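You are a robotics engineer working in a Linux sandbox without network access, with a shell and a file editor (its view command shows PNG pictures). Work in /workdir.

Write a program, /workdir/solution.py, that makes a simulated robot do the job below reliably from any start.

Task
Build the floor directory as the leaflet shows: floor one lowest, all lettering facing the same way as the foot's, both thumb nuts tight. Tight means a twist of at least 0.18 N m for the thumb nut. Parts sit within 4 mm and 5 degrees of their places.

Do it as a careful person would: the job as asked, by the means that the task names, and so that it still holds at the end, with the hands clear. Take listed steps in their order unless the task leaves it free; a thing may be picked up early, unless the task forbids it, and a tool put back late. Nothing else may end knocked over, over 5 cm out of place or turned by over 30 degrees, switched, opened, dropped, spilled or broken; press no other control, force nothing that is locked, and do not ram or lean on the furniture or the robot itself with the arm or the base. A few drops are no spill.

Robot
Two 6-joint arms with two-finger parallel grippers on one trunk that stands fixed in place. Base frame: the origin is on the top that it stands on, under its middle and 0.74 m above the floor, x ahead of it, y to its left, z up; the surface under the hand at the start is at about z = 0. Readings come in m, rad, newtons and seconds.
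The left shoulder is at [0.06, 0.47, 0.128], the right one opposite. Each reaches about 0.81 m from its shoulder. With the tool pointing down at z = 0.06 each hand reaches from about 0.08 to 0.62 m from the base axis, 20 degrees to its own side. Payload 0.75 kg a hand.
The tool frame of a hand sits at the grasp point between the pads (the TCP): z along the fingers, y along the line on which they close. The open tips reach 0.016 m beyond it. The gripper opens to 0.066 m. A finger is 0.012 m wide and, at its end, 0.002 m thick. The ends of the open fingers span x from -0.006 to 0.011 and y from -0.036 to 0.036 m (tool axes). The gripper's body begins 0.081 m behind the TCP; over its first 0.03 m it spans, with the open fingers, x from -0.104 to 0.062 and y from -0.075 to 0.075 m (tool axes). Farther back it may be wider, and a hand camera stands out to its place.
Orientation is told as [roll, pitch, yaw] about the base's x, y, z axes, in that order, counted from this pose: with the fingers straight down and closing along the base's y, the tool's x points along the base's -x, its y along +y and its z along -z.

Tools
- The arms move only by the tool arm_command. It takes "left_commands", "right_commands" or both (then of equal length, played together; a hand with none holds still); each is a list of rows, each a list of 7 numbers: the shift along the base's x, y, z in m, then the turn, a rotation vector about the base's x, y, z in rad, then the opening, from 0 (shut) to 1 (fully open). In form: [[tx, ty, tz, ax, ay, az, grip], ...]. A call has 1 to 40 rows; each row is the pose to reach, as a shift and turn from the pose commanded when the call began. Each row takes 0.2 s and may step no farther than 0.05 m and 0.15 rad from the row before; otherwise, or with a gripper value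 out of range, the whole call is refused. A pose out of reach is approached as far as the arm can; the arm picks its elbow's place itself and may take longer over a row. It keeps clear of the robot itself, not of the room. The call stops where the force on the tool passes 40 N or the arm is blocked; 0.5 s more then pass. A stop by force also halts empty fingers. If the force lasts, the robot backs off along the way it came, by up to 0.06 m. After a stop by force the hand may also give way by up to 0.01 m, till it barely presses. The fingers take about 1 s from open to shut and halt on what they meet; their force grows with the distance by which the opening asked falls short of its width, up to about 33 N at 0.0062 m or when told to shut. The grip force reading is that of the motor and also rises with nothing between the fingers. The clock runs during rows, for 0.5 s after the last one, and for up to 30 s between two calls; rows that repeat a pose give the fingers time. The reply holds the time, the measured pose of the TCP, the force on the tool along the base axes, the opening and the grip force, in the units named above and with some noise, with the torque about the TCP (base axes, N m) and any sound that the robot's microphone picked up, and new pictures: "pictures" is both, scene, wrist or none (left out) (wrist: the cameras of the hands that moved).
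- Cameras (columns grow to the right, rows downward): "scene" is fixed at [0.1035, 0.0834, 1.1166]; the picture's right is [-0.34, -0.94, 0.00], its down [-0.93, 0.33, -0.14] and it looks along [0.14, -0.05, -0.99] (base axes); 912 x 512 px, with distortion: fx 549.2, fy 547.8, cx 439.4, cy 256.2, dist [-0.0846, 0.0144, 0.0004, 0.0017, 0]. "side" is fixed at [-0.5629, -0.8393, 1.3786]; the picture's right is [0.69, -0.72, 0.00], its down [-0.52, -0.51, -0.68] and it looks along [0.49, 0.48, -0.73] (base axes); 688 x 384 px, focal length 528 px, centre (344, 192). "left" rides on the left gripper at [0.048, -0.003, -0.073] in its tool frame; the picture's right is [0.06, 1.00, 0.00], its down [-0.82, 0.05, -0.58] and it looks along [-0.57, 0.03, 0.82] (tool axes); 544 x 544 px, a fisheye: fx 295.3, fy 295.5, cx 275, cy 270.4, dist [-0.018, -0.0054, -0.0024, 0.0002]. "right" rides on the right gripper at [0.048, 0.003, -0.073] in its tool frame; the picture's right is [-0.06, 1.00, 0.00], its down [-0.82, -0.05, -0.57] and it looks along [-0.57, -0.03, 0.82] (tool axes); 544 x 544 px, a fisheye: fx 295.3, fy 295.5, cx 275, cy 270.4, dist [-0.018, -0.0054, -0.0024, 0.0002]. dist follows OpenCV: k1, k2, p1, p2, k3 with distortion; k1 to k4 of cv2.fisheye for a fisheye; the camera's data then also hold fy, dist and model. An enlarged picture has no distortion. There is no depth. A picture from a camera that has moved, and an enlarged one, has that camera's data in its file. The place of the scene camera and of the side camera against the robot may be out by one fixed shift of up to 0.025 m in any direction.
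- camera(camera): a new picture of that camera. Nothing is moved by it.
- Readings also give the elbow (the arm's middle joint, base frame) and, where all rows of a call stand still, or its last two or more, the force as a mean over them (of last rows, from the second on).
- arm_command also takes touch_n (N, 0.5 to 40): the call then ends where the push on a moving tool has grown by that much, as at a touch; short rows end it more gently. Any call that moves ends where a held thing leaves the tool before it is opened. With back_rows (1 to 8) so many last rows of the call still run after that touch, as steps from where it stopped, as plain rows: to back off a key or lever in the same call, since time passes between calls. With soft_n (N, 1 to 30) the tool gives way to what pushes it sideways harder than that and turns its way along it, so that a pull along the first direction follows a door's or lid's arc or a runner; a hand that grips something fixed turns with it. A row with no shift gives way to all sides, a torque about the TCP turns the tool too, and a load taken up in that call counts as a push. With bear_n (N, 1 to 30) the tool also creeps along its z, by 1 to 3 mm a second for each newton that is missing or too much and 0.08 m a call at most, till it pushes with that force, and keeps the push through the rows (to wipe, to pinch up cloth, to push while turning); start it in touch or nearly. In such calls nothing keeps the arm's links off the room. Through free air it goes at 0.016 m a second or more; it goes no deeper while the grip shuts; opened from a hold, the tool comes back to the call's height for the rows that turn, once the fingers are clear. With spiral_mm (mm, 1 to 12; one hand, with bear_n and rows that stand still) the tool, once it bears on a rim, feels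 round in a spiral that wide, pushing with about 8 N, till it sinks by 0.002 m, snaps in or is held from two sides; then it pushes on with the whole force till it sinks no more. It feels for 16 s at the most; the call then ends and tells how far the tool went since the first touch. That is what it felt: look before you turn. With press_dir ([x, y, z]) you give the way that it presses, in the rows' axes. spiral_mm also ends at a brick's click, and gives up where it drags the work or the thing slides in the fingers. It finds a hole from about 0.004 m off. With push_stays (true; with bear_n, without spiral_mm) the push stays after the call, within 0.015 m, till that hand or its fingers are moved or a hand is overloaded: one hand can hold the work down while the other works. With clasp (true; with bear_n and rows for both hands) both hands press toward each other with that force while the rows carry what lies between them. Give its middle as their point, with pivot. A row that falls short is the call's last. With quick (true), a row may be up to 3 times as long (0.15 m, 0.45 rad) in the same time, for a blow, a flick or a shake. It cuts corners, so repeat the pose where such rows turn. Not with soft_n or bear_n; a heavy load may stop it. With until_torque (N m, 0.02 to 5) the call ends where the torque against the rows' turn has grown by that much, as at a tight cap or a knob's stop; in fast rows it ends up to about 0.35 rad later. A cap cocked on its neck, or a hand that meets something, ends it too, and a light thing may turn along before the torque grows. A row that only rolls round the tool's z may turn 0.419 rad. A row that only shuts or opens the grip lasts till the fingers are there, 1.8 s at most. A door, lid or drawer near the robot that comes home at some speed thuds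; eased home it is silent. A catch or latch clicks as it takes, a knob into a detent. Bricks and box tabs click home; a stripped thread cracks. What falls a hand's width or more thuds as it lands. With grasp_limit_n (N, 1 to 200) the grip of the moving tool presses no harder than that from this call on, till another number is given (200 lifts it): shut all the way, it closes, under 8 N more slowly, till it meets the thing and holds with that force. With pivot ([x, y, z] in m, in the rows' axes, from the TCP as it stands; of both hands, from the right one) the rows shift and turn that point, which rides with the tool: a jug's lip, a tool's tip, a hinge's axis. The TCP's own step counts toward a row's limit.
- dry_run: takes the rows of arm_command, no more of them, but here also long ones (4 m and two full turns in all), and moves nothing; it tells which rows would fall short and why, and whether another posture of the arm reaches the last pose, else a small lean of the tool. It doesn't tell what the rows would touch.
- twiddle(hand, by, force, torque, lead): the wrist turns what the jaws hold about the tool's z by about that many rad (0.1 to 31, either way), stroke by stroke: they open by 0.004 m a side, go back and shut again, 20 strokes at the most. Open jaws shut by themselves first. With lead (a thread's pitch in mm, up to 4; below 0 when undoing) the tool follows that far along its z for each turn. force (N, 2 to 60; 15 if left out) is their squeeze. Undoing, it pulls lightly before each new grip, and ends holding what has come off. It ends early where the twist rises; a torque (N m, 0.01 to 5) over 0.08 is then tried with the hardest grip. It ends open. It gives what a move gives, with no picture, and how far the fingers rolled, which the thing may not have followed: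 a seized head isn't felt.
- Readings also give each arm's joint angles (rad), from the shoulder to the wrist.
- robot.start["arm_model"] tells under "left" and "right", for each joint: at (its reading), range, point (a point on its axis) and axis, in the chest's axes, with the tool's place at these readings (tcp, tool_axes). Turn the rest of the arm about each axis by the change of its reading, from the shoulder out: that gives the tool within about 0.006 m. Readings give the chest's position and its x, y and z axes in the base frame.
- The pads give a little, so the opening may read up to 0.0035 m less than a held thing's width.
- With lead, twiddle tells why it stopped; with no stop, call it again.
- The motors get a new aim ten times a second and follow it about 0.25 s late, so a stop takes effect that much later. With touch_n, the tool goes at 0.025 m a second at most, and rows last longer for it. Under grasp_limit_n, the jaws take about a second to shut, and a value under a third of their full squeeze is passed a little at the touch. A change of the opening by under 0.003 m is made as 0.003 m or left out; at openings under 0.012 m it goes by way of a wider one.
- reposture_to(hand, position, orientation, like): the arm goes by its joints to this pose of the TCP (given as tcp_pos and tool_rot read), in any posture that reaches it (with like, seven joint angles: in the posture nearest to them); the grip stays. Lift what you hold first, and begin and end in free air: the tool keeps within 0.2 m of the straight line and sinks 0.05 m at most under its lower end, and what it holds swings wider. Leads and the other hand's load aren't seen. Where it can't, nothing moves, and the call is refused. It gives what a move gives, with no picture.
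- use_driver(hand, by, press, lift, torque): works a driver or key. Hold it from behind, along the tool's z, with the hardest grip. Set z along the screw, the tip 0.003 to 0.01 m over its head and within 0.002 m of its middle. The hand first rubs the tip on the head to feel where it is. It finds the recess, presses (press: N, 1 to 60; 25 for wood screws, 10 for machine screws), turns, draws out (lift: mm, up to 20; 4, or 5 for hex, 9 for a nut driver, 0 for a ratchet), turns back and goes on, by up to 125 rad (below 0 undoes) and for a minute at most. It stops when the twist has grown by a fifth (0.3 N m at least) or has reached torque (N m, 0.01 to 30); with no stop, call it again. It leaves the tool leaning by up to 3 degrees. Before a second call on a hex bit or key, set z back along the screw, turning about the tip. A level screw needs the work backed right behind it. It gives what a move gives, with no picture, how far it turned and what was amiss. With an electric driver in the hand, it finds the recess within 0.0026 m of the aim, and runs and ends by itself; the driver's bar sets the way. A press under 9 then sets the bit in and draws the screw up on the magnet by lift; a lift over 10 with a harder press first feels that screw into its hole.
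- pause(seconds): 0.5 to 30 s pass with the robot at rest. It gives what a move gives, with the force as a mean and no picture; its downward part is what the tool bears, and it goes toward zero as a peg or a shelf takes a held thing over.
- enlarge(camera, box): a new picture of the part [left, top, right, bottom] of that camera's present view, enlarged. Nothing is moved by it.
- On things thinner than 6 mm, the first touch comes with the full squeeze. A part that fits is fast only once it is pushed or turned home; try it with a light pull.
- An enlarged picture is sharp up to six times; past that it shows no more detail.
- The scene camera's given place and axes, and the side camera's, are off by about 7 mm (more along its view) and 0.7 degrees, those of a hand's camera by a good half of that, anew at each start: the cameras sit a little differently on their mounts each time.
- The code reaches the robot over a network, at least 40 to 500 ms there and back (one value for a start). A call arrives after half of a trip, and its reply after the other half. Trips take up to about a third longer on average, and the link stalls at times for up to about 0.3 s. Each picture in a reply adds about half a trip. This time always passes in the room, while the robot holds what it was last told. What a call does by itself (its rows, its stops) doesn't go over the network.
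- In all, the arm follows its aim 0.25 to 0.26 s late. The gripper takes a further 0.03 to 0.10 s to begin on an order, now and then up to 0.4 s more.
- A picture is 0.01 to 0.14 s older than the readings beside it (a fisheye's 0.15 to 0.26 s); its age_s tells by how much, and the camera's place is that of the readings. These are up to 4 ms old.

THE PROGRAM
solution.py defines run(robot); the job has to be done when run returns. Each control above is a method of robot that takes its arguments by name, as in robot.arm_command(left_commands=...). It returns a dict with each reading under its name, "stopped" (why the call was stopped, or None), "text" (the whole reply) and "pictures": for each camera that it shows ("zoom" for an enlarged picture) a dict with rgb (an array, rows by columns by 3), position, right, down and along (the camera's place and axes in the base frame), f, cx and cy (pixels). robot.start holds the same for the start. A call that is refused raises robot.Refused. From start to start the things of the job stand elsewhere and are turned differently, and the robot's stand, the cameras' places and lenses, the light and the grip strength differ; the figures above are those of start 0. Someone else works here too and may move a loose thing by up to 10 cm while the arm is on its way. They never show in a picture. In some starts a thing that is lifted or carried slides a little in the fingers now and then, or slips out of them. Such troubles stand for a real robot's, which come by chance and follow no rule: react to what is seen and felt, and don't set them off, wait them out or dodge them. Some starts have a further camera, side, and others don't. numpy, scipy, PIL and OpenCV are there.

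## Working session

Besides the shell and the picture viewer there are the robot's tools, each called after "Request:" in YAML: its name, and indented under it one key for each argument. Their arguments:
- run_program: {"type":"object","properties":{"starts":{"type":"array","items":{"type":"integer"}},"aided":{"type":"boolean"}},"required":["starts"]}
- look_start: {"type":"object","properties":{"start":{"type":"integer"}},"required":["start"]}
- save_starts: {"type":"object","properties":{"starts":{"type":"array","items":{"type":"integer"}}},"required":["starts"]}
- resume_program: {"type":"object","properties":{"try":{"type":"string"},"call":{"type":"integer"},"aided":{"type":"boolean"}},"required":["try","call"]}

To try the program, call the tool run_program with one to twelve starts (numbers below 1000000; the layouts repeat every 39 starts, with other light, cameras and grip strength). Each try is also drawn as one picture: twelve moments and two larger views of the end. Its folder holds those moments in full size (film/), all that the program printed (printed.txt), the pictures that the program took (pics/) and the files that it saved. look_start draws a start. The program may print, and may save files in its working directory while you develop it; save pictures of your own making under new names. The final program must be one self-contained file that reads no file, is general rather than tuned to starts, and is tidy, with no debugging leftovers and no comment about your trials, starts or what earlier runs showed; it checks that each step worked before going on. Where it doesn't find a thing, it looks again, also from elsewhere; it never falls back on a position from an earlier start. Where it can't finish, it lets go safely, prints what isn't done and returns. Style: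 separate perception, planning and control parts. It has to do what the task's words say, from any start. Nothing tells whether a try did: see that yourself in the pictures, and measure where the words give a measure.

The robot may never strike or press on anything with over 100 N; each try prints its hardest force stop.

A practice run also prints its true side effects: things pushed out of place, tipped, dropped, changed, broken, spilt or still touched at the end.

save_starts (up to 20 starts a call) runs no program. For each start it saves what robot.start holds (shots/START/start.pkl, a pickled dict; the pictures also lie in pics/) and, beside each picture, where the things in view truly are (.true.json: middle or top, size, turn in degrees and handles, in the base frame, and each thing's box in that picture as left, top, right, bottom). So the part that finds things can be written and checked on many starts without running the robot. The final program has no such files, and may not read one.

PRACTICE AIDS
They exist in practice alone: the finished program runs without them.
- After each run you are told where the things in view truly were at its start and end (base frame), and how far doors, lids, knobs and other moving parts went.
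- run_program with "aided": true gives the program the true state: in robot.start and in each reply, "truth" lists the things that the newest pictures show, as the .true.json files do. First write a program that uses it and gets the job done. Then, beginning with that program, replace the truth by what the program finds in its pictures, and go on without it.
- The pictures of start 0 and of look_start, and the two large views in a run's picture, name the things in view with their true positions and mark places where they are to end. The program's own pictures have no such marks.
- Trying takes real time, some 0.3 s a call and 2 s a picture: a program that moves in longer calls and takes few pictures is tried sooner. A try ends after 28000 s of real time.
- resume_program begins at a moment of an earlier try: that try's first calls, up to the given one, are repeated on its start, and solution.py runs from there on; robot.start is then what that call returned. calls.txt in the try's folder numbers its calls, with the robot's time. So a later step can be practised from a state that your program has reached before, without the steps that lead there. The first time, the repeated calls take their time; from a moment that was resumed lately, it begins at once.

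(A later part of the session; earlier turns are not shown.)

```bash
cd /workdir; cat src/k_control.py src/l_crew.py
```

```text
# ======================================================================================================
# Control
# ======================================================================================================

class Stopped(Trouble):
    """The robot ended a move early."""


class Arm:
    """Moves one arm along true joint angles. The commands lead each joint by its sag and its friction,
    which depend on the side toward which it last moved and are learnt from where it comes to rest."""

    PLAY = np.array([2, 4, 4, 2, 3, 3]) * 0.001

    def __init__(self, robot, world, hand):
        self.robot, self.world, self.hand = robot, world, hand
        self.limb, self.tool = world.limbs[hand], world.tools[hand]
        self.aim, self.aim_known, self.opening = read_pose(robot.start, hand), False, OPENING
        self.side, self.bias, self.reply = np.zeros(6), np.zeros((2, 6)), robot.start

    def call(self, control, **arguments):
        self.reply = getattr(self.robot, control)(**arguments)
        self.world.note(self.reply)
        if self.reply["stopped"] or control == "twiddle":
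            self.aim, self.aim_known = read_pose(self.reply, self.hand), False
        return self.reply

    def regain_aim(self):
        """In free air: make the commanded pose known again."""
        if not self.aim_known:
            aim = tool_at(self.hand, self.limb.read + self.lead(self.limb.joints))
            angles = Rotation.from_matrix(aim[:3, :3] @ DOWN).as_euler("xyz")
            try:
                self.aim, self.aim_known, before = aim, True, self.aim
                self.call("reposture_to", hand=self.hand, position=aim[:3, 3].tolist(), orientation=angles.tolist())
            except self.robot.Refused:
                self.aim, self.aim_known = before, False

    def lead(self, q):
        tool, points, _ = arm_chain(self.hand, q)
        lever = norm((tool[:3, 3] - 0.1 * tool[:3, 2] - points[1])[:2])
        back = np.array([-3, -10 - 60 * lever, -15, -2.5, -4, -4]) * 0.001 + self.bias[0]
        forth = np.array([3, 0, -1, 2.5, 4, 4]) * 0.001 + self.bias[1]
        return back + (forth - back) * (self.side + 1) / 2

    def paced(self, path, pace):
        """The path's joint angles row by row, slower at both ends."""
        dense = np.vstack([path[:1]] + [np.linspace(a, b, 2 + int(norm(b - a) / 0.05))[1:] for a, b in zip(path, path[1:])])
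        tools = [tool_at(self.hand, q) for q in dense]
        steps = np.array([difference(b, a) for a, b in zip(tools, tools[1:])])
        rows = np.maximum(np.linalg.norm(steps[:, :3], axis=1) / 0.04, np.linalg.norm(steps[:, 3:], axis=1) / 0.13)
        clock = np.r_[0, np.cumsum(rows / pace + 1e-9)]
        ticks = np.cumsum(np.r_[0.5, np.ones(max(int(np.ceil(clock[-1] - 1)), 0)), 0.5])
        return np.array([np.interp(ticks * clock[-1] / ticks[-1], clock, joint) for joint in dense.T]).T

    def follow(self, path, pace=1.0, free=True, rest=2):
        """Move from the present joint angles along these. Only moves in free air teach the leads."""
        aims, last = [], self.limb.joints
        for q in self.paced([last] + list(path), pace):
            self.side, last = np.clip(self.side + (q - last) / self.PLAY, -1, 1), q
            aims.append(tool_at(self.hand, q - self.limb.offset + self.lead(q)))
        self.send(aims + aims[-1:] * rest)
        if free and rest:
            error = np.clip(last - self.limb.joints, -0.012, 0.012)
            self.bias = np.clip(self.bias + 0.6 * error * np.maximum(np.outer((-1, 1), self.side), 0), -0.03, 0.03)

    def send(self, aims, largest_turn=0.147, **options):
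        rows = [self.aim]
        for aim in aims:
            last, step = rows[-1], difference(aim, rows[-1])
            count = 1 + int(max(norm(step[:3]) / 0.049, norm(step[3:]) / largest_turn))
            rows += [displaced(last, step * k / count) for k in range(1, count + 1)]
        first = 1
        while first < len(rows):
            moves = [difference(aim, self.aim) for aim in rows[first:first + 40]]
            count = next((k for k, move in enumerate(moves) if norm(move[3:]) > 2.9), len(moves))
            first, self.aim = first + count, rows[first + count - 1]
            commands = [move.tolist() + [self.opening / OPENING] for move in moves[:count]]
            if self.call("arm_command", **{self.hand + "_commands": commands}, **options)["stopped"]:
                raise Stopped(self.reply["stopped"])

    def roll(self, angle, step, **options):
        """Turn the last joint alone, by this much a row."""
        count = int(np.ceil(abs(angle) / step))
        self.side[5] = np.clip(self.side[5] + angle / self.PLAY[5], -1, 1)
        self.send([self.aim @ frame(rot_z(angle * k / count)) for k in range(1, count + 1)], 0.41, **options)

    def twist(self):
        """The torque that opposes a forward roll."""
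        return -float(read_pose(self.reply, self.hand)[:3, 2] @ self.reply[self.hand + "_wrist_torque"])

    def joints_at(self, tool):
        q = joints_for(self.hand, tool @ inverse(self.tool.local), self.limb.joints)
        if q is None or (q - self.limb.offset < JOINT_LOW).any() or (q - self.limb.offset > JOINT_HIGH).any():
            raise NoWay(f"out of the {self.hand} arm's reach")
        return q

    def line(self, *tools, pace=0.5, free=True, rest=2):
        """Move the tool in straight lines through these true poses."""
        path = []
        for a, b in zip((self.tool.pose,) + tools, tools):
            count = 1 + int(norm(difference(b, a) * (1, 1, 1, 0.2, 0.2, 0.2)) / 0.01)
            path += [self.joints_at(between(a, b, k / count)) for k in range(1, count + 1)]
        self.follow(path, pace, free, rest)

    def miss(self, tool, points):
        """How far points that ride with the tool lie from where they would at this pose of it."""
        return apply(self.tool.pose, points) - apply(tool, points)

    def settle(self, tool, points, across=0.001, height=0.002, tries=4):
        """Move to a pose until points that ride with the tool are there, in plan and in height."""
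        for _ in range(tries):
            self.line(tool)
            miss = self.miss(tool, points)
            if np.linalg.norm(miss[:, :2], axis=1).max() < across and np.abs(miss[:, 2]).max() < height:
                return True
        return False

    def grip(self, opening, force=200):
        self.opening = float(np.clip(opening, 0, OPENING))
        self.send([self.aim], grasp_limit_n=force)


# ======================================================================================================
# Control: skills of the two arms and their cameras
# ======================================================================================================

IN_FINGERS = spread((1.5, 0.2, 1.5), (2, 1.5, 0.7))
SLIDE = spread((2, 0.05, 2), (0.7, 1.5, 0.2))


def corners_of(thing):
    return np.vstack([apply(thing.pose @ pose, half * BOX_CORNERS) for pose, half in thing.shape.blocks])


class Crew:
    """Travels, looks, picks up, hands over and lets go."""

    def __init__(self, robot):
        self.world = World(robot.start)
        self.eyes = Eyes(robot, self.world)
        self.survey = Survey(self.world, self.eyes)
        self.arms = {hand: Arm(robot, self.world, hand) for hand in HANDS}
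        self.widths, self.view, self.tight = {}, None, set()

    def travel(self, hand, goal, opening=None, ask=True):
        """Move to joint angles by a free way; the other arm makes room if need be and ask allows it."""
        arm, world = self.arms[hand], self.world
        arm.regain_aim()
        gap = max(arm.limb.gap, opening or 0)
        for last_chance in (not ask, True):
            room = Room(world, hand, gap)
            crowded = room.clearance(goal) < min(0.04, Room(world, hand, gap, alone=True).clearance(goal) - 0.001)
            route = None if crowded and not last_chance else Route(room, arm.limb.joints, goal).find()
            if route or last_chance:
                break
            self.park(other_hand(hand), ask=False)
        if not route:
            raise NoWay(f"no free way for the {hand} arm")
        arm.opening = arm.opening if opening is None else opening
        arm.follow(route[1:])

    def go(self, hand, tool, opening=None, ask=True):
        goal = posture(hand, tool)
        self.travel(hand, self.arms[hand].joints_at(tool) if goal is None else goal, opening, ask)

    def park(self, hand, ask=True):
        self.go(hand, parking_pose(hand), ask=ask)

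    def watch(self, hand, points, distance, wish, keep_off=()):
        """Bring an empty hand's camera to where it shows the points; False if there is no such place."""
        joints = viewpoint(self.world, self.eyes, hand, points, distance, wish, keep_off)
        with contextlib.suppress(NoWay):
            if joints is not None:
                self.travel(hand, joints, OPENING, ask=False)
                return True
        return False

    def look(self, camera, things, points=None):
        """Take a picture and fit these things in turn; tells for each what Eyes.sight does."""
        self.view = self.eyes.picture(camera, points)
        return [self.eyes.sight(self.view, thing) for thing in things]

    def holder_of(self, thing):
        return next((hand for hand in HANDS if self.world.load(hand) is thing), None)

    def held(self, hand):
        return Grasp(inverse(self.world.load(hand).local), self.widths[hand], 0.0)

    def grips(self, hand):
        """Whether the fingers stand as wide as what they should hold."""
        return -0.0045 < self.arms[hand].limb.gap - self.widths[hand] < 0.003

    def close_on(self, hand, thing, grasp, ask=True):
        """Approach a thing by sight and shut the fingers on it."""
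        arm, support = self.arms[hand], thing.parent if thing.parent in self.world.things else None
        self.go(hand, backed(thing.pose @ grasp.pose, HOVER), open_gap(grasp.width), ask)
        for distance in (0.02, 0.0):
            view = self.eyes.picture(hand)
            if support:
                self.eyes.sight(view, support, loaded=True)
            if self.eyes.sight(view, thing) is False:
                raise Lost(thing)
            if support and support.shape is RACK and self.survey.slots_off(view, support)[1, 3]:
                raise Lost(support)
            arm.line(backed(thing.pose @ grasp.pose, distance), pace=0.4)
        arm.settle(thing.pose @ grasp.pose, [PAD], across=0.0015, height=0.002, tries=2)
        arm.grip(0)
        if not grasp.width - 0.0045 < arm.limb.gap < grasp.width + 0.0015:
            self.let_go(hand, grasp.width)
            raise Lost(thing)
        # The fingers centre the thing and square it up; along their faces it stays where it was seen.
        slip = difference(inverse(arm.tool.pose) @ thing.pose @ grasp.pose, np.eye(4)) * (1, 0, 1, 0, 1, 0)
        thing.attach(arm.tool, small_move(slip) @ inverse(grasp.pose), IN_FINGERS, pivot=grasp.pose @ shift(*PAD))
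        self.widths[hand] = grasp.width

    def let_go(self, hand, width, retreat=None):
        arm = self.arms[hand]
        arm.grip(open_gap(width))
        arm.line(backed(arm.tool.pose, 0.05) if retreat is None else retreat, rest=0)

    def pick(self, hand, thing, grasp):
        self.close_on(hand, thing, grasp)
        arm = self.arms[hand]
        arm.line(raised(arm.tool.pose, LIFT), pace=0.3)
        self.look(hand, [thing])

    def hand_over(self, giver, thing, grasp, pose):
        width = self.widths[giver]
        self.go(giver, pose @ inverse(thing.local))
        thing.loosen(SLIDE)
        self.close_on(other_hand(giver), thing, grasp, ask=False)
        self.let_go(giver, width)

    def set_down(self, hand, thing, pose):
        arm = self.arms[hand]
        self.go(hand, raised(pose, LIFT) @ inverse(thing.local))
        thing.loosen(SLIDE)
        self.look(hand, [thing])
        arm.settle(raised(pose, 0.006) @ inverse(thing.local), [PAD], across=0.003, height=0.001, tries=2)
        arm.line(raised(pose, -0.001) @ inverse(thing.local), pace=0.15, free=False)
        thing.attach(None, pose, spread((2.5, 2.5, 0.4), (0.1, 0.1, 3)), pivot=frame(pose[:3, :3].T))
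        self.let_go(hand, self.widths[hand])

    def bring(self, thing, mating):
        """Get a thing into a hand that can mate it; gives the hand and the variant of the mating."""
        transfer = Transfer(self.world, thing, mating)
        for _ in range(6):
            hand = self.holder_of(thing)
            if hand is None:
                hand, grasp = transfer.pick()
                self.pick(hand, thing, grasp)
            held = self.held(hand)
            cost, variant = mating.options(hand, [held])[0]
            if cost < np.inf and cost <= transfer.change_cost(hand, held) + 3:
                return hand, variant
            spot = transfer.relay(hand, held) if thing.shape is NUT and held.pose[2, 2] < -0.6 else None
            meeting = transfer.handover(hand, held) if spot is None else None
            if spot is not None:
                self.set_down(hand, thing, spot)
            elif meeting:
                self.hand_over(hand, thing, *meeting)
            elif cost < np.inf:
                return hand, variant
            else:
                break
        raise Trouble(f"no fit grasp on the {thing.name}")


class Recovery:
    """After a trouble: frees the hands, and finds again whatever is no longer where it was."""

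    SPOTS = [(x, y) for x in (0.15, 0.32, 0.5) for y in (-0.48, -0.24, 0, 0.24, 0.48)]

    def __init__(self, crew):
        self.crew, self.world, self.eyes, self.survey = crew, crew.world, crew.eyes, crew.survey

    def clear_up(self, doubted, places):
        """Doubted is a list of things that were missed; places(thing) tells where on the foot one may have landed."""
        for hand in HANDS:
            self.free(hand)
        self.survey.follow_moves(self.eyes.picture("scene"))
        self.park()
        missed = self.survey.follow_moves(self.eyes.picture("scene"))
        for thing in dict.fromkeys(missed + doubted + list(self.survey.astray)):
            if self.crew.holder_of(thing):
                self.find_in_hand(thing)
            else:
                self.find(thing, places(thing))

    def park(self):
        for hand in HANDS:
            self.crew.park(hand)

    def free(self, hand):
        """Notice a load that is gone, and draw an empty hand back from whatever it is near."""
        arm = self.crew.arms[hand]
        arm.call("pause", seconds=1.0)
        if self.world.load(hand) and not self.crew.grips(hand):
            self.survey.lose(self.world.load(hand))
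        if not self.world.load(hand):
            if arm.opening < arm.limb.gap - 0.002:
                arm.grip(open_gap(arm.limb.gap))
            if Room(self.world, hand).clearance(arm.limb.joints) < 0.005:
                with contextlib.suppress(NoWay):
                    arm.line(backed(arm.tool.pose, 0.04), rest=0)

    def find_in_hand(self, thing):
        view = self.eyes.picture(self.crew.holder_of(thing))
        swings = [thing.pivot @ frame(rot_y(angle * DEG)) @ inverse(thing.pivot) for angle in range(-90, 91, 10)]
        thing.loosen(Eyes.SLIPPED)
        thing.local = thing.local @ self.eyes.likeliest(view, thing, swings)
        self.eyes.sight(view, thing)

    def find(self, thing, places):
        for view, reach in self.views(thing.pose[:3, 3]):
            if self.survey.spot(view, thing, places, reach) and self.examine(thing):
                return
        raise Trouble(f"the {thing.name} is nowhere to be seen")

    def views(self, origin):
        """Pictures of the table, first round a point, then ever farther off; each with how far from it to search."""
        yield self.eyes.picture("scene"), 0.25
        spots = sorted(self.SPOTS, key=lambda spot: norm(spot - origin[:2]))
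        for number, spot in enumerate([origin[:2]] * 2 + spots):
            points = (*spot, 0) + BOX_CORNERS * (0.1, 0.1, 0)
            for hand in self.empty_hands(spot)[::-1 if number == 1 else 1]:
                if self.crew.watch(hand, points, 0.36, dipping(70)):
                    yield self.eyes.picture(hand), 0.25 if number < 2 else 2.0
                    break

    def empty_hands(self, spot):
        hands = [hand for hand in HANDS if not self.world.load(hand)]
        return sorted(hands, key=lambda hand: norm(SHOULDER[hand][:2] - spot[:2]))

    def examine(self, thing):
        """A close look at a thing that was found again; False if it isn't there after all."""
        points = corners_of(thing)
        wish = looking(thing.pose[:3, 2] - 0.8 * EZ) if thing.shape is POST and not thing.parent else dipping(60)
        for hand in self.empty_hands(points.mean(0)):
            if self.crew.watch(hand, points + 0.001 * EZ, 0.24, wish):
                view = self.eyes.picture(hand, points)
                if self.eyes.sight(view, thing, loaded=True) is False:
                    return False
                if thing.shape in RESTS and not thing.parent:
                    self.survey.orient(view, thing)
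                break
        return True
```

```bash
cd /workdir; cat src/m_fitter.py src/n_job.py
```

```text
# ======================================================================================================
# Control: carrying out the matings
# ======================================================================================================

def spots(centres, half):
    return (np.array(centres, float)[:, None] + BOX_CORNERS * half).reshape(-1, 3)


class Fitter:
    """One hand takes its load through a mating while the other one's camera watches. Each kind of mating tells
    what there is to watch (outlook), what the load is aimed at (targets), and makes attempts to get it in."""

    def __init__(self, crew, mating):
        self.crew, self.world, self.mating, self.thing, self.foot = crew, crew.world, mating, mating.thing, mating.foot
        self.hand, self.variant = self.fetch()
        self.arm, self.watcher = crew.arms[self.hand], other_hand(self.hand)
        self.start, self.seat = mating.path(self.variant)[0], mating.seat(self.variant)
        self.sights, self.distance, self.wish = self.outlook()

    def fetch(self):
        return self.crew.bring(self.thing, self.mating)

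    def work(self):
        self.crew.survey.follow_moves(self.crew.eyes.picture("scene"))
        self.crew.go(self.hand, self.tool_for(self.start))
        self.post_watcher(self.wish)
        for _ in range(5):
            self.thing.loosen(SLIDE)
            self.measure()
            if self.thing.shape in LETTERING and self.crew.survey.orient(self.crew.view, self.thing):
                raise Trouble(f"the {self.thing.name} is held the wrong way round")
            with contextlib.suppress(Stopped, Lost):
                if self.attempt() and self.is_in():
                    break
            self.withdraw()
        else:
            raise Trouble(f"the {self.thing.name} does not go into its place")
        self.release()
        if self.crew.look(self.watcher, [self.foot, self.thing])[1] is False:
            raise Lost(self.thing)

    def tool_for(self, pose):
        return self.mating.anchor(self.variant) @ pose @ inverse(self.thing.local)

    def place(self):
        """The load's pose in the foot's frame."""
        return inverse(self.mating.anchor(self.variant)) @ self.thing.pose

    def postures(self):
        tools = self.mating.tools(self.variant, self.crew.held(self.hand))
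        return [q for q in (posture(self.hand, tool) for tool in tools) if q is not None]

    def post_watcher(self, wish):
        if not self.crew.watch(self.watcher, apply(self.foot.pose, self.sights), self.distance, wish, self.postures()):
            self.crew.park(self.watcher, ask=False)
            self.watcher = "scene"

    def measure(self):
        """Both cameras find the load and what it is aimed at."""
        box = apply(self.foot.pose, spots(self.sights, 0.03))
        found = np.array([self.crew.look(camera, self.targets() + [self.thing], points)
                          for camera, points in ((self.hand, None), (self.watcher, box))], bool)
        if not found[:, :-1].any():
            raise Lost(self.foot)
        if not found[:, -1].any():
            raise Lost(self.thing)

    def pin_down(self, points, limit):
        """Measure, and once more from the side if that leaves points of the load in doubt along one line."""
        self.measure()
        doubt = max((self.world.belief.worst(self.thing, target, points) for target in self.targets()), key=norm)
        if norm(doubt) > limit and self.watcher in HANDS:
            self.post_watcher(lambda ray: 0.3 * self.wish(ray) + 10 * (ray @ unit(doubt)) ** 2)
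            self.measure()

    def hover(self, pose, points, across=0.001, height=0.002):
        """Come to rest in free air with these points of the load in their places."""
        return self.arm.settle(self.tool_for(pose), apply(self.thing.local, points), across, height)

    def slide(self, *poses, pace=0.12):
        """Move in touch with the work; gives by how much the load stays above the last pose."""
        self.arm.line(*[self.tool_for(pose) for pose in poses], pace=pace, free=False, rest=1)
        return self.place()[2, 3] - poses[-1][2, 3]

    def press(self, pose):
        """Slide to a pose, and aim lower if the arm's friction keeps the load above it."""
        high = self.slide(pose)
        if high > 0.0015:
            self.slide(raised(pose, -min(high, 0.004)))
        return self.place()[2, 3] - pose[2, 3]

    def off(self, pose, points):
        """Look, after a touch that may have turned the load in the fingers, how far its points lie from a pose's."""
        self.thing.loosen(spread(1.2, (2, 3, 1)))
        self.measure()
        return apply(self.place(), points) - apply(pose, points)

    def is_in(self):
        place = inverse(self.mating.anchor(self.variant)) @ self.foot.pose @ self.mating.entered(self.variant)
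        return (np.abs(self.off(place, self.ENDS)) < self.TOLERANCE).all()

    def withdraw(self):
        self.slide(raised(self.place(), max(self.start[2, 3] - self.place()[2, 3], 0.002)), pace=0.25)
        self.arm.regain_aim()
        self.thing.loosen(spread(1.2, (2, 3, 1)))
        if not self.crew.grips(self.hand):
            raise Lost(self.thing)
        self.arm.line(self.tool_for(self.start))

    def release(self):
        self.thing.attach(self.foot, self.mating.entered(self.variant), self.PLAY)
        self.crew.let_go(self.hand, self.crew.widths[self.hand], self.mating.retreat(self.arm.tool.pose))


class PostFitter(Fitter):
    PLAY, ENDS, TOLERANCE = spread((0.4, 0.4, 0.3), (0.3, 0.3, 1)), [0.02 * EZ], (0.004, 0.004, 0.007)

    def outlook(self):
        return spots([(self.seat[0, 3], 0, FOOT_TOP + 0.006)], (0.0125, 0.0125, 0.005)), 0.2, dipping(35)

    def targets(self):
        return [self.foot]

    def attempt(self):
        stage, lean, inset = functools.partial(self.mating.stage, self.variant), self.mating.LEAN, self.mating.INSET
        corner = [POST_HALF * self.variant[1]]
        self.hover(stage(lean, inset, -0.005), corner, 0.002)
        self.pin_down(corner, 0.0012)
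        self.hover(stage(lean, inset, 0.0015), corner, 0.0025, 0.001)
        self.press(stage(lean, 0.001, 0.004))
        self.press(stage(lean, -0.006, 0.0075))
        for share, depth in ((0.7, 0.009), (0.35, 0.012), (0, 0.016)):
            if self.press(stage(share * lean, -0.008, depth)) > 0.006:
                return False
        self.slide(stage(0, -0.002, 0.021))
        return self.press(raised(self.seat, -0.001)) < 0.004


class SlatFitter(Fitter):
    PLAY, ENDS, TOLERANCE = spread((0.8, 0.5, 0.5), (1, 0.2, 0.2)), along_x((-SLAT_HALF, SLAT_HALF), 0, 0), (0.005, 0.005, 0.01)

    def outlook(self):
        sights = spots(along_x((-0.095, 0.095), 0, POST_TOP + 0.02), (0.002, 0.012, 0.015))
        return sights, 0.22, looking(self.foot.pose[:3, 1] - 0.5 * EZ)

    def targets(self):
        return self.mating.posts()

    def attempt(self):
        stage, roll, inset = functools.partial(self.mating.stage, self.variant), self.mating.ROLL, self.mating.INSET
        ends, entered = self.ENDS, shift(z=POST_TOP - 0.014)
        self.hover(stage(roll, inset, -0.026), ends)
        self.pin_down(ends, 0.0013)
        self.hover(stage(roll, inset, -0.003), ends, 0.0008)
        self.press(stage(roll, inset, 0.003))
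        self.press(stage(roll, -0.002, 0.0045))
        self.slide(stage(0.6 * roll, -0.003, 0.007))
        self.slide(stage(0.25 * roll, -0.003, 0.01), entered)
        if (np.abs(self.off(entered, ends)) > (0.005, 0.004, 0.007)).any():
            return False
        self.slide(raised(self.seat, 0.004), pace=0.3)
        return self.press(raised(self.seat, -0.001)) < 0.005


class RailFitter(Fitter):
    PLAY, ENDS, TOLERANCE = spread((0.8, 0.8, 0.3), (0.5, 0.2, 0.3)), along_x((-SOCKET_X, SOCKET_X), 0, 0), (0.004, 0.004, 0.006)

    def outlook(self):
        sights = spots(along_x((-SOCKET_X, SOCKET_X), 0, POST_TOP + 0.015), (0.012, 0.012, 0.01))
        return sights, 0.22, looking(self.foot.pose[:3, 1] - 0.4 * EZ)

    def targets(self):
        return self.mating.posts()

    def attempt(self):
        holes, entered = self.ENDS, raised(self.seat, 0.011)
        self.hover(raised(self.seat, 0.03), holes)
        self.pin_down(holes, 0.001)
        self.hover(raised(self.seat, 0.024), holes, 0.0008, 0.0012)
        self.press(entered)
        if (np.abs(self.off(entered, holes)) > (0.004, 0.004, 0.006)).any():
            return False
        return self.press(raised(self.seat, -0.001)) < 0.004


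class NutFitter(Fitter):
    """Slips a nut over its stud, and screws it down with strokes of the wrist until the twist has risen."""

    GRIP, OPEN, LIGHT, TIGHT, ROLLS = np.array([0.0008, 0, 0.012]), 0.038, 12, 0.29, np.linspace(-2.5, 2.5, 21)
    PLAY, ENDS, TOLERANCE = spread((1, 1, 0.3), 0.3), [np.zeros(3)], (0.004, 0.004, 0.003)

    def outlook(self):
        return spots([self.seat[:3, 3] + 0.018 * EZ], (0.006, 0.006, 0.012)), 0.17, dipping(15)

    def targets(self):
        return [self.world.thing("rail"), self.mating.post(self.variant)]

    def postures(self):
        return [np.r_[self.arm.limb.joints[:5], roll] for roll in self.ROLLS[::2]]

    def attempt(self):
        tip, mouth = STUD_TIP - POST_LENGTH - RAIL_THICKNESS, self.ENDS
        self.hover(raised(self.seat, tip + 0.006), mouth)
        self.pin_down(mouth, 0.0007)
        self.hover(raised(self.seat, tip + 0.002), mouth, 0.0006, 0.0015)
        return self.press(raised(self.seat, THREAD_LENGTH)) < 0.004

    def release(self):
        self.thing.attach(self.foot, self.mating.entered(self.variant), self.PLAY)
        self.screw_down()

    def screw_down(self):
        """Long strokes with a light grip run the nut down. A firm grip would tip the frame wherever the fingers
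        stand askew to the stud, so the strokes that tighten it keep to the rolls at which they close level."""
        axis, idle, resisted, wanted = self.arm.tool.pose[:3, 2], [], False, self.TIGHT
        long, level = self.stroke_ends(1.0), self.stroke_ends(0.09)
        for _ in range(40):
            firm = resisted or self.height() < 0.0002
            first, last = level if firm else long
            self.take_hold(first + (self.arm.limb.joints[5] - first + 0.3) % (np.pi / 4) - 0.3, axis, 200 if firm else self.LIGHT)
            start, resisted = self.arm.limb.joints[5], False
            brisk = 0 if firm else np.clip(self.height() / THREAD_PITCH * 2 * np.pi - 5, 0, last - start)
            try:
                self.arm.roll(brisk, 0.3, until_torque=0.15)
                self.arm.roll(last - start - brisk, 0.08, until_torque=0.1)
                resisted = self.arm.twist() > 0.2
                idle += [] if resisted else [self.arm.twist()]
            except Stopped:
                resisted = True
            if firm and self.tighten(np.clip(np.median(idle or [0.1]), 0.08, 0.15), wanted, last + 0.2):
                self.crew.tight.add(self.thing)
                return self.crew.let_go(self.hand, 2 * NUT_RADIUS, self.mating.retreat(self.arm.tool.pose))
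            wanted = max(wanted - 0.02 * (firm and resisted), 0.22)
            resisted = resisted and (not firm or self.height() < 0.001)
            self.thing.local = raised(self.thing.local, -THREAD_PITCH * (self.arm.limb.joints[5] - start) / (2 * np.pi))
        raise Trouble(f"the {self.thing.name} does not get tight")

    def height(self):
        return self.thing.local[2, 3] - self.world.thing("rail").local[2, 3] - RAIL_THICKNESS

    def stroke_ends(self, slant):
        """The longest range of the wrist's roll in which the hand touches nothing and closes with little slant."""
        room, q = Room(self.world, self.hand, self.OPEN, self.mating.built()), self.arm.limb.joints
        blocked = [roll for roll in self.ROLLS if room.clearance(np.r_[q[:5], roll]) < 0.002]
        rolls = np.arange(max([roll + 0.25 for roll in blocked if roll < q[5]], default=self.ROLLS[0]),
                          min([roll - 0.25 for roll in blocked if roll > q[5]], default=self.ROLLS[-1]), 0.05)
        level = [abs(tool_at(self.hand, np.r_[q[:5], roll])[2, 1]) < slant for roll in rolls]
        runs = [[roll for roll, _ in run] for fit, run in itertools.groupby(zip(rolls, level), lambda item: item[1]) if fit]
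        longest = max(runs, key=len, default=[q[5]])
        return min(longest[0], longest[-1] - 0.8), longest[-1]

    def take_hold(self, roll, axis, force):
        """Open, draw back, roll the wrist back, centre the fingers on the nut and shut them."""
        arm = self.arm
        arm.grip(self.OPEN)
        arm.regain_aim()
        arm.line(backed(arm.tool.pose, np.clip(0.026 - apply(inverse(arm.tool.pose) @ self.thing.pose, 0.0105 * EZ)[2], 0, 0.016)), rest=0)
        arm.roll(roll - arm.limb.joints[5], 0.4)
        self.foot.loosen(spread((1, 1, 0), (0, 0, 0.3)))
        self.thing.loosen(spread((0.5, 0.5, 0.1), 0.2))
        self.measure()
        rotation = turn(np.cross(arm.tool.pose[:3, 2], axis)) @ arm.tool.pose[:3, :3]
        tool = frame(rotation, apply(self.thing.pose, 0.0105 * EZ) - rotation @ self.GRIP)
        arm.settle(tool, [self.GRIP], 0.0009, 0.0013, tries=6)
        arm.grip(0, force)
        if arm.limb.gap < 0.02:
            raise Lost(self.thing)

    def tighten(self, friction, wanted, last):
        """Small turns until the twist is there. It dips while the fingers slip to the next flats."""
        twists = []
        while self.arm.limb.joints[5] < last and self.arm.limb.gap > 0.02:
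            self.arm.roll(0.035, 0.035)
            twists.append(self.arm.twist() - friction)
            if len(twists) > 1 and min(twists[-2:]) > wanted:
                return True
            if len(twists) > 9 and max(twists[-10:]) < 0.09:
                break
        return False


class NutTightener(NutFitter):
    """Screws down a nut that already sits on its stud."""

    def fetch(self):
        options = [(cost, variant, hand, grasp) for hand in HANDS
                   for (cost, variant), grasp in zip(self.mating.options(hand, GRASPS[NUT]), GRASPS[NUT])]
        _, variant, hand, grasp = min(options, key=lambda option: option[0])
        self.crew.go(hand, self.mating.tools(variant, grasp)[-1], self.OPEN)
        self.crew.arms[hand].line(backed(self.crew.arms[hand].tool.pose, -0.008))
        return hand, variant

    def work(self):
        self.post_watcher(self.wish)
        self.screw_down()


class PlateFitter(Fitter):
    PLAY, ENDS, TOLERANCE = spread((0.8, 0.8, 0.3), (4, 0.2, 0.3)), along_x((-PLATE_HALF, PLATE_HALF), 0, 0), (0.003, 0.003, 0.004)

    def outlook(self):
        sights = spots(along_x((-0.07, 0.07), 0, POST_TOP + 0.03), (0.002, 0.006, 0.008))
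        return sights, 0.2, looking(self.foot.pose[:3, 1] - 0.7 * EZ)

    def targets(self):
        return [self.world.thing("rail")]

    def attempt(self):
        stage, ends = functools.partial(self.mating.stage, self.variant), self.ENDS
        self.hover(stage(1, 0.0035, -0.005), ends, 0.0015)
        self.pin_down(ends, 0.0013)
        self.press(stage(1, 0.0035, 0.004))
        self.press(stage(1, -0.002, 0.005))
        self.slide(stage(0.5, -0.002, 0.006), stage(0, -0.001, 0.009))
        return self.press(raised(self.seat, -0.001)) < 0.005


# ======================================================================================================
# The job
# ======================================================================================================

# Views of the table for the left hand, mirrored for the right: point, bearing, elevation and distance.
SURVEY_VIEWS = [((0.31, 0.03), -52, 63, 0.42), ((0.30, 0.27), -29, 69, 0.40), ((0.42, 0.30), -10, 60, 0.42),
                ((0.14, 0.14), -75, 65, 0.40), ((0.42, 0.05), -35, 55, 0.45), ((0.25, 0.42), 20, 80, 0.42)]


PARTS = ("first post", "second post") + FLOOR_COLOURS + ("rail", "first nut", "second nut", "plate")


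class Job:
    TRIES = 6

    def __init__(self, robot):
        self.robot, self.crew = robot, Crew(robot)
        self.world, self.recovery = self.crew.world, Recovery(self.crew)
        self.done, self.doubted, self.rounds = [], None, 0

    def steps(self):
        steps = [("cameras", self.find_cameras), ("survey", self.survey), ("inspection", self.inspect)]
        return steps + [(name, functools.partial(self.fit, name)) for name in PARTS] + [("last look", self.last_look)]

    def work(self):
        for name, step in self.steps():
            if name not in self.done:
                self.persist(step)
                self.done.append(name)

    def persist(self, step):
        """Do a step; after a trouble, clear up and do it again."""
        for tries_left in reversed(range(self.TRIES)):
            try:
                if self.doubted is not None:
                    self.recovery.clear_up(self.doubted, self.landings)
                    self.doubted = None
                return step()
            except (Trouble, self.robot.Refused) as error:
                self.doubted = (self.doubted or []) + ([error.thing] if isinstance(error, Lost) else [])
                if not tries_left:
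                    raise

    def find_cameras(self):
        crew = self.crew
        for hand, arm in crew.arms.items():
            arm.regain_aim()
            arm.follow([arm.limb.joints + (0, -0.25, 0, 0, 0.25, 0), posture(hand, parking_pose(hand))])
            for opening in (0.02, OPENING):
                arm.grip(opening)
                arm.send([arm.aim] * 2)
                crew.eyes.sight_fingers(crew.eyes.picture(hand))

    def survey(self):
        crew, aside = self.crew, 0.04 * np.sin(2.0 * self.rounds * np.array([1, 2, 0]))
        self.rounds += 1
        for first in range(0, len(SURVEY_VIEWS), 2):
            for hand, side in zip(HANDS, (1, -1)):
                for (x, y), bearing, elevation, distance in SURVEY_VIEWS[first:first + 2]:
                    tool = viewing_pose(hand, aside + (x, side * y, 0), side * bearing * DEG, elevation * DEG, distance)
                    with contextlib.suppress(NoWay):
                        crew.go(hand, tool, ask=False)
                    crew.survey.study(crew.eyes.picture(hand))
            crew.survey.study(crew.eyes.picture("scene"))
            if not crew.survey.missing():
                return
        raise Trouble("not found: " + ", ".join(crew.survey.missing()))

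    def inspect(self):
        """Close looks at the lettering and at the posts' grooves."""
        crew, world = self.crew, self.world
        for name, steepness, distance in (("foot", 0.9, 0.28), ("rack", 1.4, 0.3), ("holder", 2.0, 0.2)):
            thing = world.thing(name)
            points = corners_of(thing)
            points = (points[points[:, 2] > 0.1] if name == "holder" else points) + 0.001 * EZ
            hands = HANDS[::-1 if thing.pose[1, 3] < (-0.05 if name == "foot" else 0) else 1]
            hand = next((h for h in hands if crew.watch(h, points, distance, looking(thing.pose[:3, 1] - steepness * EZ))), None)
            view = crew.eyes.picture(hand or "scene", points)
            if not crew.eyes.sight(view, thing, loaded=True):
                raise Lost(thing)
            if name == "holder":
                crew.survey.find_grooves(view)
            else:
                for part in world.riders(thing):
                    crew.survey.orient(view, part)

    def mating(self, thing):
        """A part's mating and the fitter for it."""
        world, built = self.world, self.world.riders(self.world.thing("foot"))
        sides = [side for side in (-1, 1) if not any(
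            other.shape is thing.shape and other is not thing and other.local[0, 3] * side > 0 for other in built)]
        if thing.shape is NUT and thing in built:
            return NutMating(world, thing, [int(np.sign(thing.local[0, 3]))]), NutTightener
        if thing.shape is SLAT:
            return SlatMating(world, thing, FLOOR_COLOURS.index(thing.name)), SlatFitter
        if thing.shape in (POST, NUT):
            return (PostMating(world, thing, sides), PostFitter) if thing.shape is POST else (NutMating(world, thing, sides), NutFitter)
        return (RailMating(world, thing), RailFitter) if thing.shape is RAIL else (PlateMating(world, thing), PlateFitter)

    def landings(self, thing):
        """The places on the foot into which the part at hand may have fallen."""
        if thing.name != next((name for name in PARTS if name not in self.done), None) or "inspection" not in self.done:
            return []
        mating = self.mating(thing)[0]
        return list({round(place[0, 3], 2): place for place in map(mating.entered, mating.variants)}.values())

    def fit(self, name):
        thing = self.world.thing(name)
        if not thing.rides_on(self.world.thing("foot")) or thing.shape is NUT and thing not in self.crew.tight:
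            mating, fitter = self.mating(thing)
            fitter(self.crew, mating).work()

    def last_look(self):
        crew, foot = self.crew, self.world.thing("foot")
        self.recovery.park()
        points = np.vstack([corners_of(part) for part in self.world.riders(foot)]) + 0.001 * EZ
        for hand, side in zip(HANDS, (1, -1)):
            if crew.watch(hand, points, 0.33, looking(foot.pose[:3, 1] - (0, side, 0.4))):
                crew.look(hand, self.world.riders(foot))
                crew.park(hand)


def run(robot):
    Job(robot).work()
```

```bash
cd /workdir; cat dev/hooks.py dev/ed.py dev/ck.py dev/fv.py mont.py
```

```text
# ---- development hooks (not part of the final program) ----
import pickle,time,glob,io,os,sys,traceback
_SH={n:v for n,v in list(globals().items()) if isinstance(v,Shape)}
_G=globals(); _T0=time.time(); _LOG=open('log.txt','w',buffering=1); np.set_printoptions(precision=1,suppress=True,linewidth=220)
class _Rob:
    def __init__(s,r,n=0): s.r=r; s.start=r.start; s.Refused=r.Refused; s.n=n; s.t=r.start['time_s']; s.last=r.start; s.truth=None
    def __getattr__(s,n):
        def f(**k):
            try: r=getattr(s.r,n)(**k)
            except s.Refused as e: s.n+=1; log('REFUSED',n,e); raise
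            s.n+=1; s.t=r.get('time_s',s.t); s.last=r
            if r.get('truth'): s.truth=r['truth']
            if r.get('stopped') or n=='twiddle': log('STOP' if r.get('stopped') else 'CALL',n,r.get('stopped'),r['text'][:300].replace('\n',' | ') if n!='arm_command' else '')
            for l in r['text'].split('\n'):
                if any(w in l.lower() for w in ('sound','heard','thud','click','note')): log('TEXT',l[:200])
            return r
        return f
def log(*a): print(f'{ROB.n:4d} {ROB.t:6.1f}',*a,file=_LOG)
class _P(pickle.Pickler):
    def persistent_id(s,o):
        if isinstance(o,_Rob): return 'ROB'
        if isinstance(o,Shape):
            for n,v in _SH.items():
                if v is o: return n
        if isinstance(o,type) and _G.get(o.__name__) is o and o.__module__==Shape.__module__: return o.__name__
class _U(pickle.Unpickler):
    def persistent_load(s,n): return ROB if n=='ROB' else _G[n]
def _vstate(s): return {k:v for k,v in s.__dict__.items() if k not in ('tone','logs')}
View.__getstate__=_vstate
def checkpoint(tag):
    for a in JOB.crew.arms.values(): a.reply={k:v for k,v in a.reply.items() if k!='pictures'}
    c=JOB.crew.survey.card; JOB.crew.survey.card=None if 'survey' in JOB.done else c
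    _P(open(f'ck_{ROB.n:04d}_{ROB.t:.1f}.pkl','wb')).dump(JOB); JOB.crew.survey.card=c; log('CHECKPOINT',tag,f'real {time.time()-_T0:.0f}')
def _canvas(view): return (255*(view.rgb[...,::-1]/255)**.75).astype(np.uint8)
def _dots(im,px,color):
    for u in px: cv2.circle(im,(int(u[0]*16),int(u[1]*16)),11,color,-1,cv2.LINE_AA,4)
_fit=Eyes.fit
def _fit2(s,view,body,*a,**k):
    f=_fit(s,view,body,*a,**k)
    if not hasattr(view,'im'): view.im=_canvas(view); view.n=ROB.n
    if f.count: _dots(view.im,Fit.outline(view,f.shape,f.pose,f.hidden,7)[1],(0,255,0) if f.match>.6 else (0,0,255))
    cv2.imwrite(f'o_{view.n:04d}.jpg',view.im,[1,88]); m=f.root@f.x
    log(f'  fit {view.camera:5s} {body.name:11s} n={f.count:3d} m={f.match:.2f} |x|={norm(f.x):.1f}',m[:3]*1e3,m[3:]/DEG)
    return f
Eyes.fit=_fit2
def _wrap(cls,name,before=None,after=None):
    old=getattr(cls,name)
    def f(s,*a,**k):
        if before: before(s,*a,**k)
        r=old(s,*a,**k)
        if after: after(s,r,*a,**k)
        return r
    setattr(cls,name,f)
def _gs(g): return f'pad{apply(g.pose,PAD)*1e3} z{g.pose[:3,2].round(2).tolist()} x{g.pose[:3,0].round(1).tolist()}'
def _place(T): return f'{T[:3,3]*1e3} {turn_vector(T)/DEG}'
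def _force(a): return np.array(a.reply.get(a.hand+'_ft_force',(0,0,0)))
_wrap(Crew,'close_on',lambda s,h,t,g,**k:log('CLOSE_ON',h,t.name,_gs(g)),lambda s,r,h,t,g,**k:log(' held',_gs(s.held(h)),'gap',round(s.arms[h].limb.gap*1e3,1)))
_wrap(Crew,'travel',None,lambda s,r,h,q,*a,**k:log(' travel',h,s.arms[h].tool.pose[:3,3]*1e3,'err',difference(tool_at(h,q),s.arms[h].tool.pose)[:3]*1e3))
_wrap(Crew,'bring',None,lambda s,r,*a:(log('BROUGHT',r),checkpoint('brought')))
_wrap(Fitter,'measure',None,lambda s,r,*a,**k:log(' measured',_place(s.place()),'sd',(lambda J:np.sqrt(np.diag(J@s.world.belief.cov@J.T)))(s.world.belief.relation(s.thing,s.foot))*1e3,s.world.load(s.hand) and _gs(s.crew.held(s.hand))))
_wrap(Fitter,'hover',None,lambda s,r,p,pts,*a,**k:log(' hover',r,(apply(s.place(),pts)-apply(p,pts)).ravel()*1e3,'F',_force(s.arm)))
def _slid(s,r,*p,**k):
    d=difference(s.place(),p[-1]); log(' slide',d[:3]*1e3,d[3:]/DEG,'F',_force(s.arm))
    if PEEK: peek(s)
    if SNAP and s.thing.shape is not POST: s.crew.eyes.robot.enlarge(camera=s.watcher,box=s.crew.eyes._box(s.watcher,apply(s.foot.pose,(s.sights[:,None]+.02*BOX_CORNERS).reshape(-1,3))) or [40,40,500,500])
_wrap(Fitter,'slide',None,_slid)
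_steps=Job.steps
def _steps2(s):
    for name,step in _steps(s):
        if name in s.done: continue
        log('STEP',name); yield name,step
        checkpoint('after '+name); 0
        if name==UNTIL: return
Job.steps=_steps2
def peek(s):
    global log
    w=s.world; saved=pickle.loads(pickle.dumps([w.belief.cov]+[getattr(m,'local',getattr(m,'offset',None)) for m in w.belief.members])); L=log; log=lambda *a:None
    s.thing.loosen(spread(1,1.5)); l0=s.thing.local.copy(); s.crew.look(s.watcher,s.targets()+[s.thing],apply(s.foot.pose,spots(s.sights,.03))); log=L
    if s.thing.shape is POST: c=POST_HALF*s.variant[1]; d=(apply(inverse(s.seat)@s.place(),c)-c-(0,0,.028))*1e3*(*-s.variant[1][:2],1)
    else: d=_place(s.place())
    log('   PEEK',d,'inhand',difference(s.thing.local,l0)[3:]/DEG)
    w.belief.cov=saved[0]
    for m,v in zip(w.belief.members,saved[1:]): setattr(m,'local' if hasattr(m,'local') else 'offset',v)
_wrap(Belief,'worst',None,lambda s,r,b,o,p:log('  worst',o.name,r*1e3))
def _rolled(a,r,ang,step,**k): ang>0 and log(f' roll {ang:.2f} q6 {a.limb.read[5]:.3f} lag {joints_for(a.hand,a.aim,a.limb.read)[5]-a.limb.read[5]:.3f} twist {a.twist():.2f} gap {a.limb.gap*1e3:.1f}',apply(a.tool.pose,NutFitter.GRIP)*1e3,[(x['centre'],x['yaw']) for x in ROB.truth or [] if x['name']=='thumb nut' and x['centre'][2]>.1])
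_wrap(Arm,'roll',None,_rolled)
_wrap(NutFitter,'take_hold',None,lambda s,r,*a:log(' hold',apply(inverse(s.arm.tool.pose)@s.thing.pose,.0105*EZ)*1e3,f'height {s.height()*1e3:.1f} tilt {180-lean_of(s.arm.tool.pose)/DEG:.1f} force {a[2]}',apply(s.arm.tool.pose,s.GRIP)*1e3))
_wrap(Eyes,'catch_up',None,lambda s,r,v,b:log('  CATCHUP',b.name,r))
_wrap(Fitter,'withdraw',lambda s:(log('WITHDRAW'),print('retry',s.thing.name,end='; ')))
_LAST=['']
def _tinit(s,m): Exception.__init__(s,m); _LAST[0]=m; log('TROUBLE',m,[f.name for f in traceback.extract_stack()[-9:-1] if f.name not in ('f','__init__')])
Trouble.__init__=_tinit
_wrap(Recovery,'clear_up',lambda s,d,p:(log('RECOVER',[t.name for t in d]),print('recover',_LAST[0][:60],ROB.n,end='; '),checkpoint('trouble')),lambda s,r,*a:log('RECOVERED'))
_wrap(Survey,'relocate',None,lambda s,r,v,t,reach:log(' RELOCATE',v.camera,t.name,r,_place(t.pose)))
_wrap(Survey,'orient',None,lambda s,r,v,t:r and log(' REORIENT',t.name))
_wrap(Survey,'slots_off',None,lambda s,r,v,t:r[1,3] and log(' SLOTS_OFF',r[1,3]))
_wrap(Survey,'lose',lambda s,t:log(' LOSE',t.name,_place(t.pose)))
_wrap(Fitter,'off',None,lambda s,r,*a:log(' off',r.ravel()*1e3))
_ink=ink
def ink(w,v,t,T,p):
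    r=_ink(w,v,t,T,p); _INK.append(r*1e3); return r
_INK=[]; _lw=lettered_way
def lettered_way(w,v,t):
    _INK.clear(); r=_lw(w,v,t); log('  ink',t.name,' '.join('-' if x!=x else f'{x:.0f}' for x in _INK)); return r
_wrap(Job,'last_look',None,lambda s,r:[log(' FINAL',t.name,_place(t.local)) for t in s.world.riders(s.world.thing('foot'))[1:]])
SNAP=False; UNTIL=None; PEEK=False
def run(robot):
    global ROB,JOB
    ROB=_Rob(robot); t=robot.start['time_s']
    if t>0:
        start=os.path.basename(os.getcwd()).split('_')[1]
        F=sorted(glob.glob(f'/workdir/runs/*_{start}*/ck_*.pkl'),key=lambda f:(round(abs(float(f.split('_')[-1][:-4])-t),1),[-ord(c) for c in f]))
        ROB.n=int(F[0].split('_')[-2]); JOB=_U(open(F[0],'rb')).load(); log('RESUMED',F[0],t)
    else: JOB=Job(ROB)
    if not hasattr(JOB,'recovery'):
        JOB.robot=ROB; JOB.recovery=Recovery(JOB.crew); JOB.doubted=None; JOB.crew.tight=set(); JOB.crew.survey.astray=set(); JOB.done+=['cameras','inspection']
    try: JOB.work()
    except Exception as e:
        log(traceback.format_exc()); print('FAILED',repr(e))
    print('done',JOB.done[-1:],ROB.n,round(ROB.t)); log('END',f'real {time.time()-_T0:.0f}')
def sub(f,a,b,n=1):
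    f=f if '/' in f else __import__('glob').glob(f'/workdir/src/{f}_*.py')[0]
    s=open(f).read(); assert s.count(a)>=1,(f,a); open(f,'w').write(s.replace(a,b) if n==0 else s.replace(a,b,n))
def cut(f,a,b,new):
    """replace from the start of a up to (not including) b"""
    f=f if '/' in f else __import__('glob').glob(f'/workdir/src/{f}_*.py')[0]
    s=open(f).read(); i=s.index(a); j=len(s) if b is None else s.index(b,i+1); open(f,'w').write(s[:i]+new+s[j:])
"""load checkpoints and saved pictures offline"""
from fv import *
import json
class _R:
    Refused=Exception
class _U(pickle.Unpickler):
    def persistent_load(s,n): return _R() if n=='ROB' else globals()[n]
def ck(f): return _U(open(f,'rb')).load()
def pic(world,f,camera):
    p=json.load(open(f[:-4]+'.json')); p['rgb']=cv2.imread(f)[...,::-1].copy(); v=View(p); v.camera=camera
    if camera in HANDS: world.note_tool(camera,v.given@inverse(camera_mount(camera)),joints_for(camera,v.given@inverse(camera_mount(camera))))
    return v
import sys,glob,pickle,os,time
sys.path[:0]=['/workdir','/workdir/dev']
from mont import mont
def load(run,k=0): return pickle.load(open(sorted(glob.glob(f'/workdir/runs/{run:03d}_*'))[k]+'/data.pkl','rb'))
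for f in sorted(glob.glob('/workdir/src/*.py')): exec(compile(open(f).read(),f,'exec'))
np.set_printoptions(precision=4,suppress=True,linewidth=170)
L=pickle.load(open('/workdir/layouts.pkl','rb'))
def canvas(view,scale=1,gamma=0.8):
    im=(255*(view.rgb[...,::-1]/255)**gamma).astype(np.uint8); return cv2.resize(im,None,fx=scale,fy=scale,interpolation=cv2.INTER_CUBIC)
def dots(im,px,scale,color,r=12):
    for u in (px+.5)*scale-.5: cv2.circle(im,(int(u[0]*16),int(u[1]*16)),r,color,-1,cv2.LINE_AA,4)
def overlay(world,view,scale=1):
    im=canvas(view,scale); back=inverse(world.cameras[view.camera].pose)
    for t in world.things:
        dots(im,Fit.outline(view,t.shape,back@t.pose,world.screen(view.camera,[t]),5)[1],scale,(0,255,0))
    return im
import sys, numpy as np, cv2
def mont(files, cols, scale=1.0, labels=None, out='v/m.png', crop=None):
    ims=[]
    for i,f in enumerate(files):
        im=cv2.imread(f) if isinstance(f,str) else f
        if crop: im=im[crop[1]:crop[3],crop[0]:crop[2]]
        im=cv2.resize(im,None,fx=scale,fy=scale,interpolation=cv2.INTER_AREA if scale<1 else cv2.INTER_CUBIC)
        cv2.putText(im,str(labels[i]) if labels else (f.split('/')[-1] if isinstance(f,str) else str(i)),(4,16),0,0.5,(0,255,255),1)
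        ims.append(im)
    H=max(i.shape[0] for i in ims);W=max(i.shape[1] for i in ims)
    rows=(len(ims)+cols-1)//cols
    M=np.zeros((rows*H,cols*W,3),np.uint8)
    for k,im in enumerate(ims):
        r,c=divmod(k,cols); M[r*H:r*H+im.shape[0],c*W:c*W+im.shape[1]]=im
    cv2.imwrite(out,M)
```

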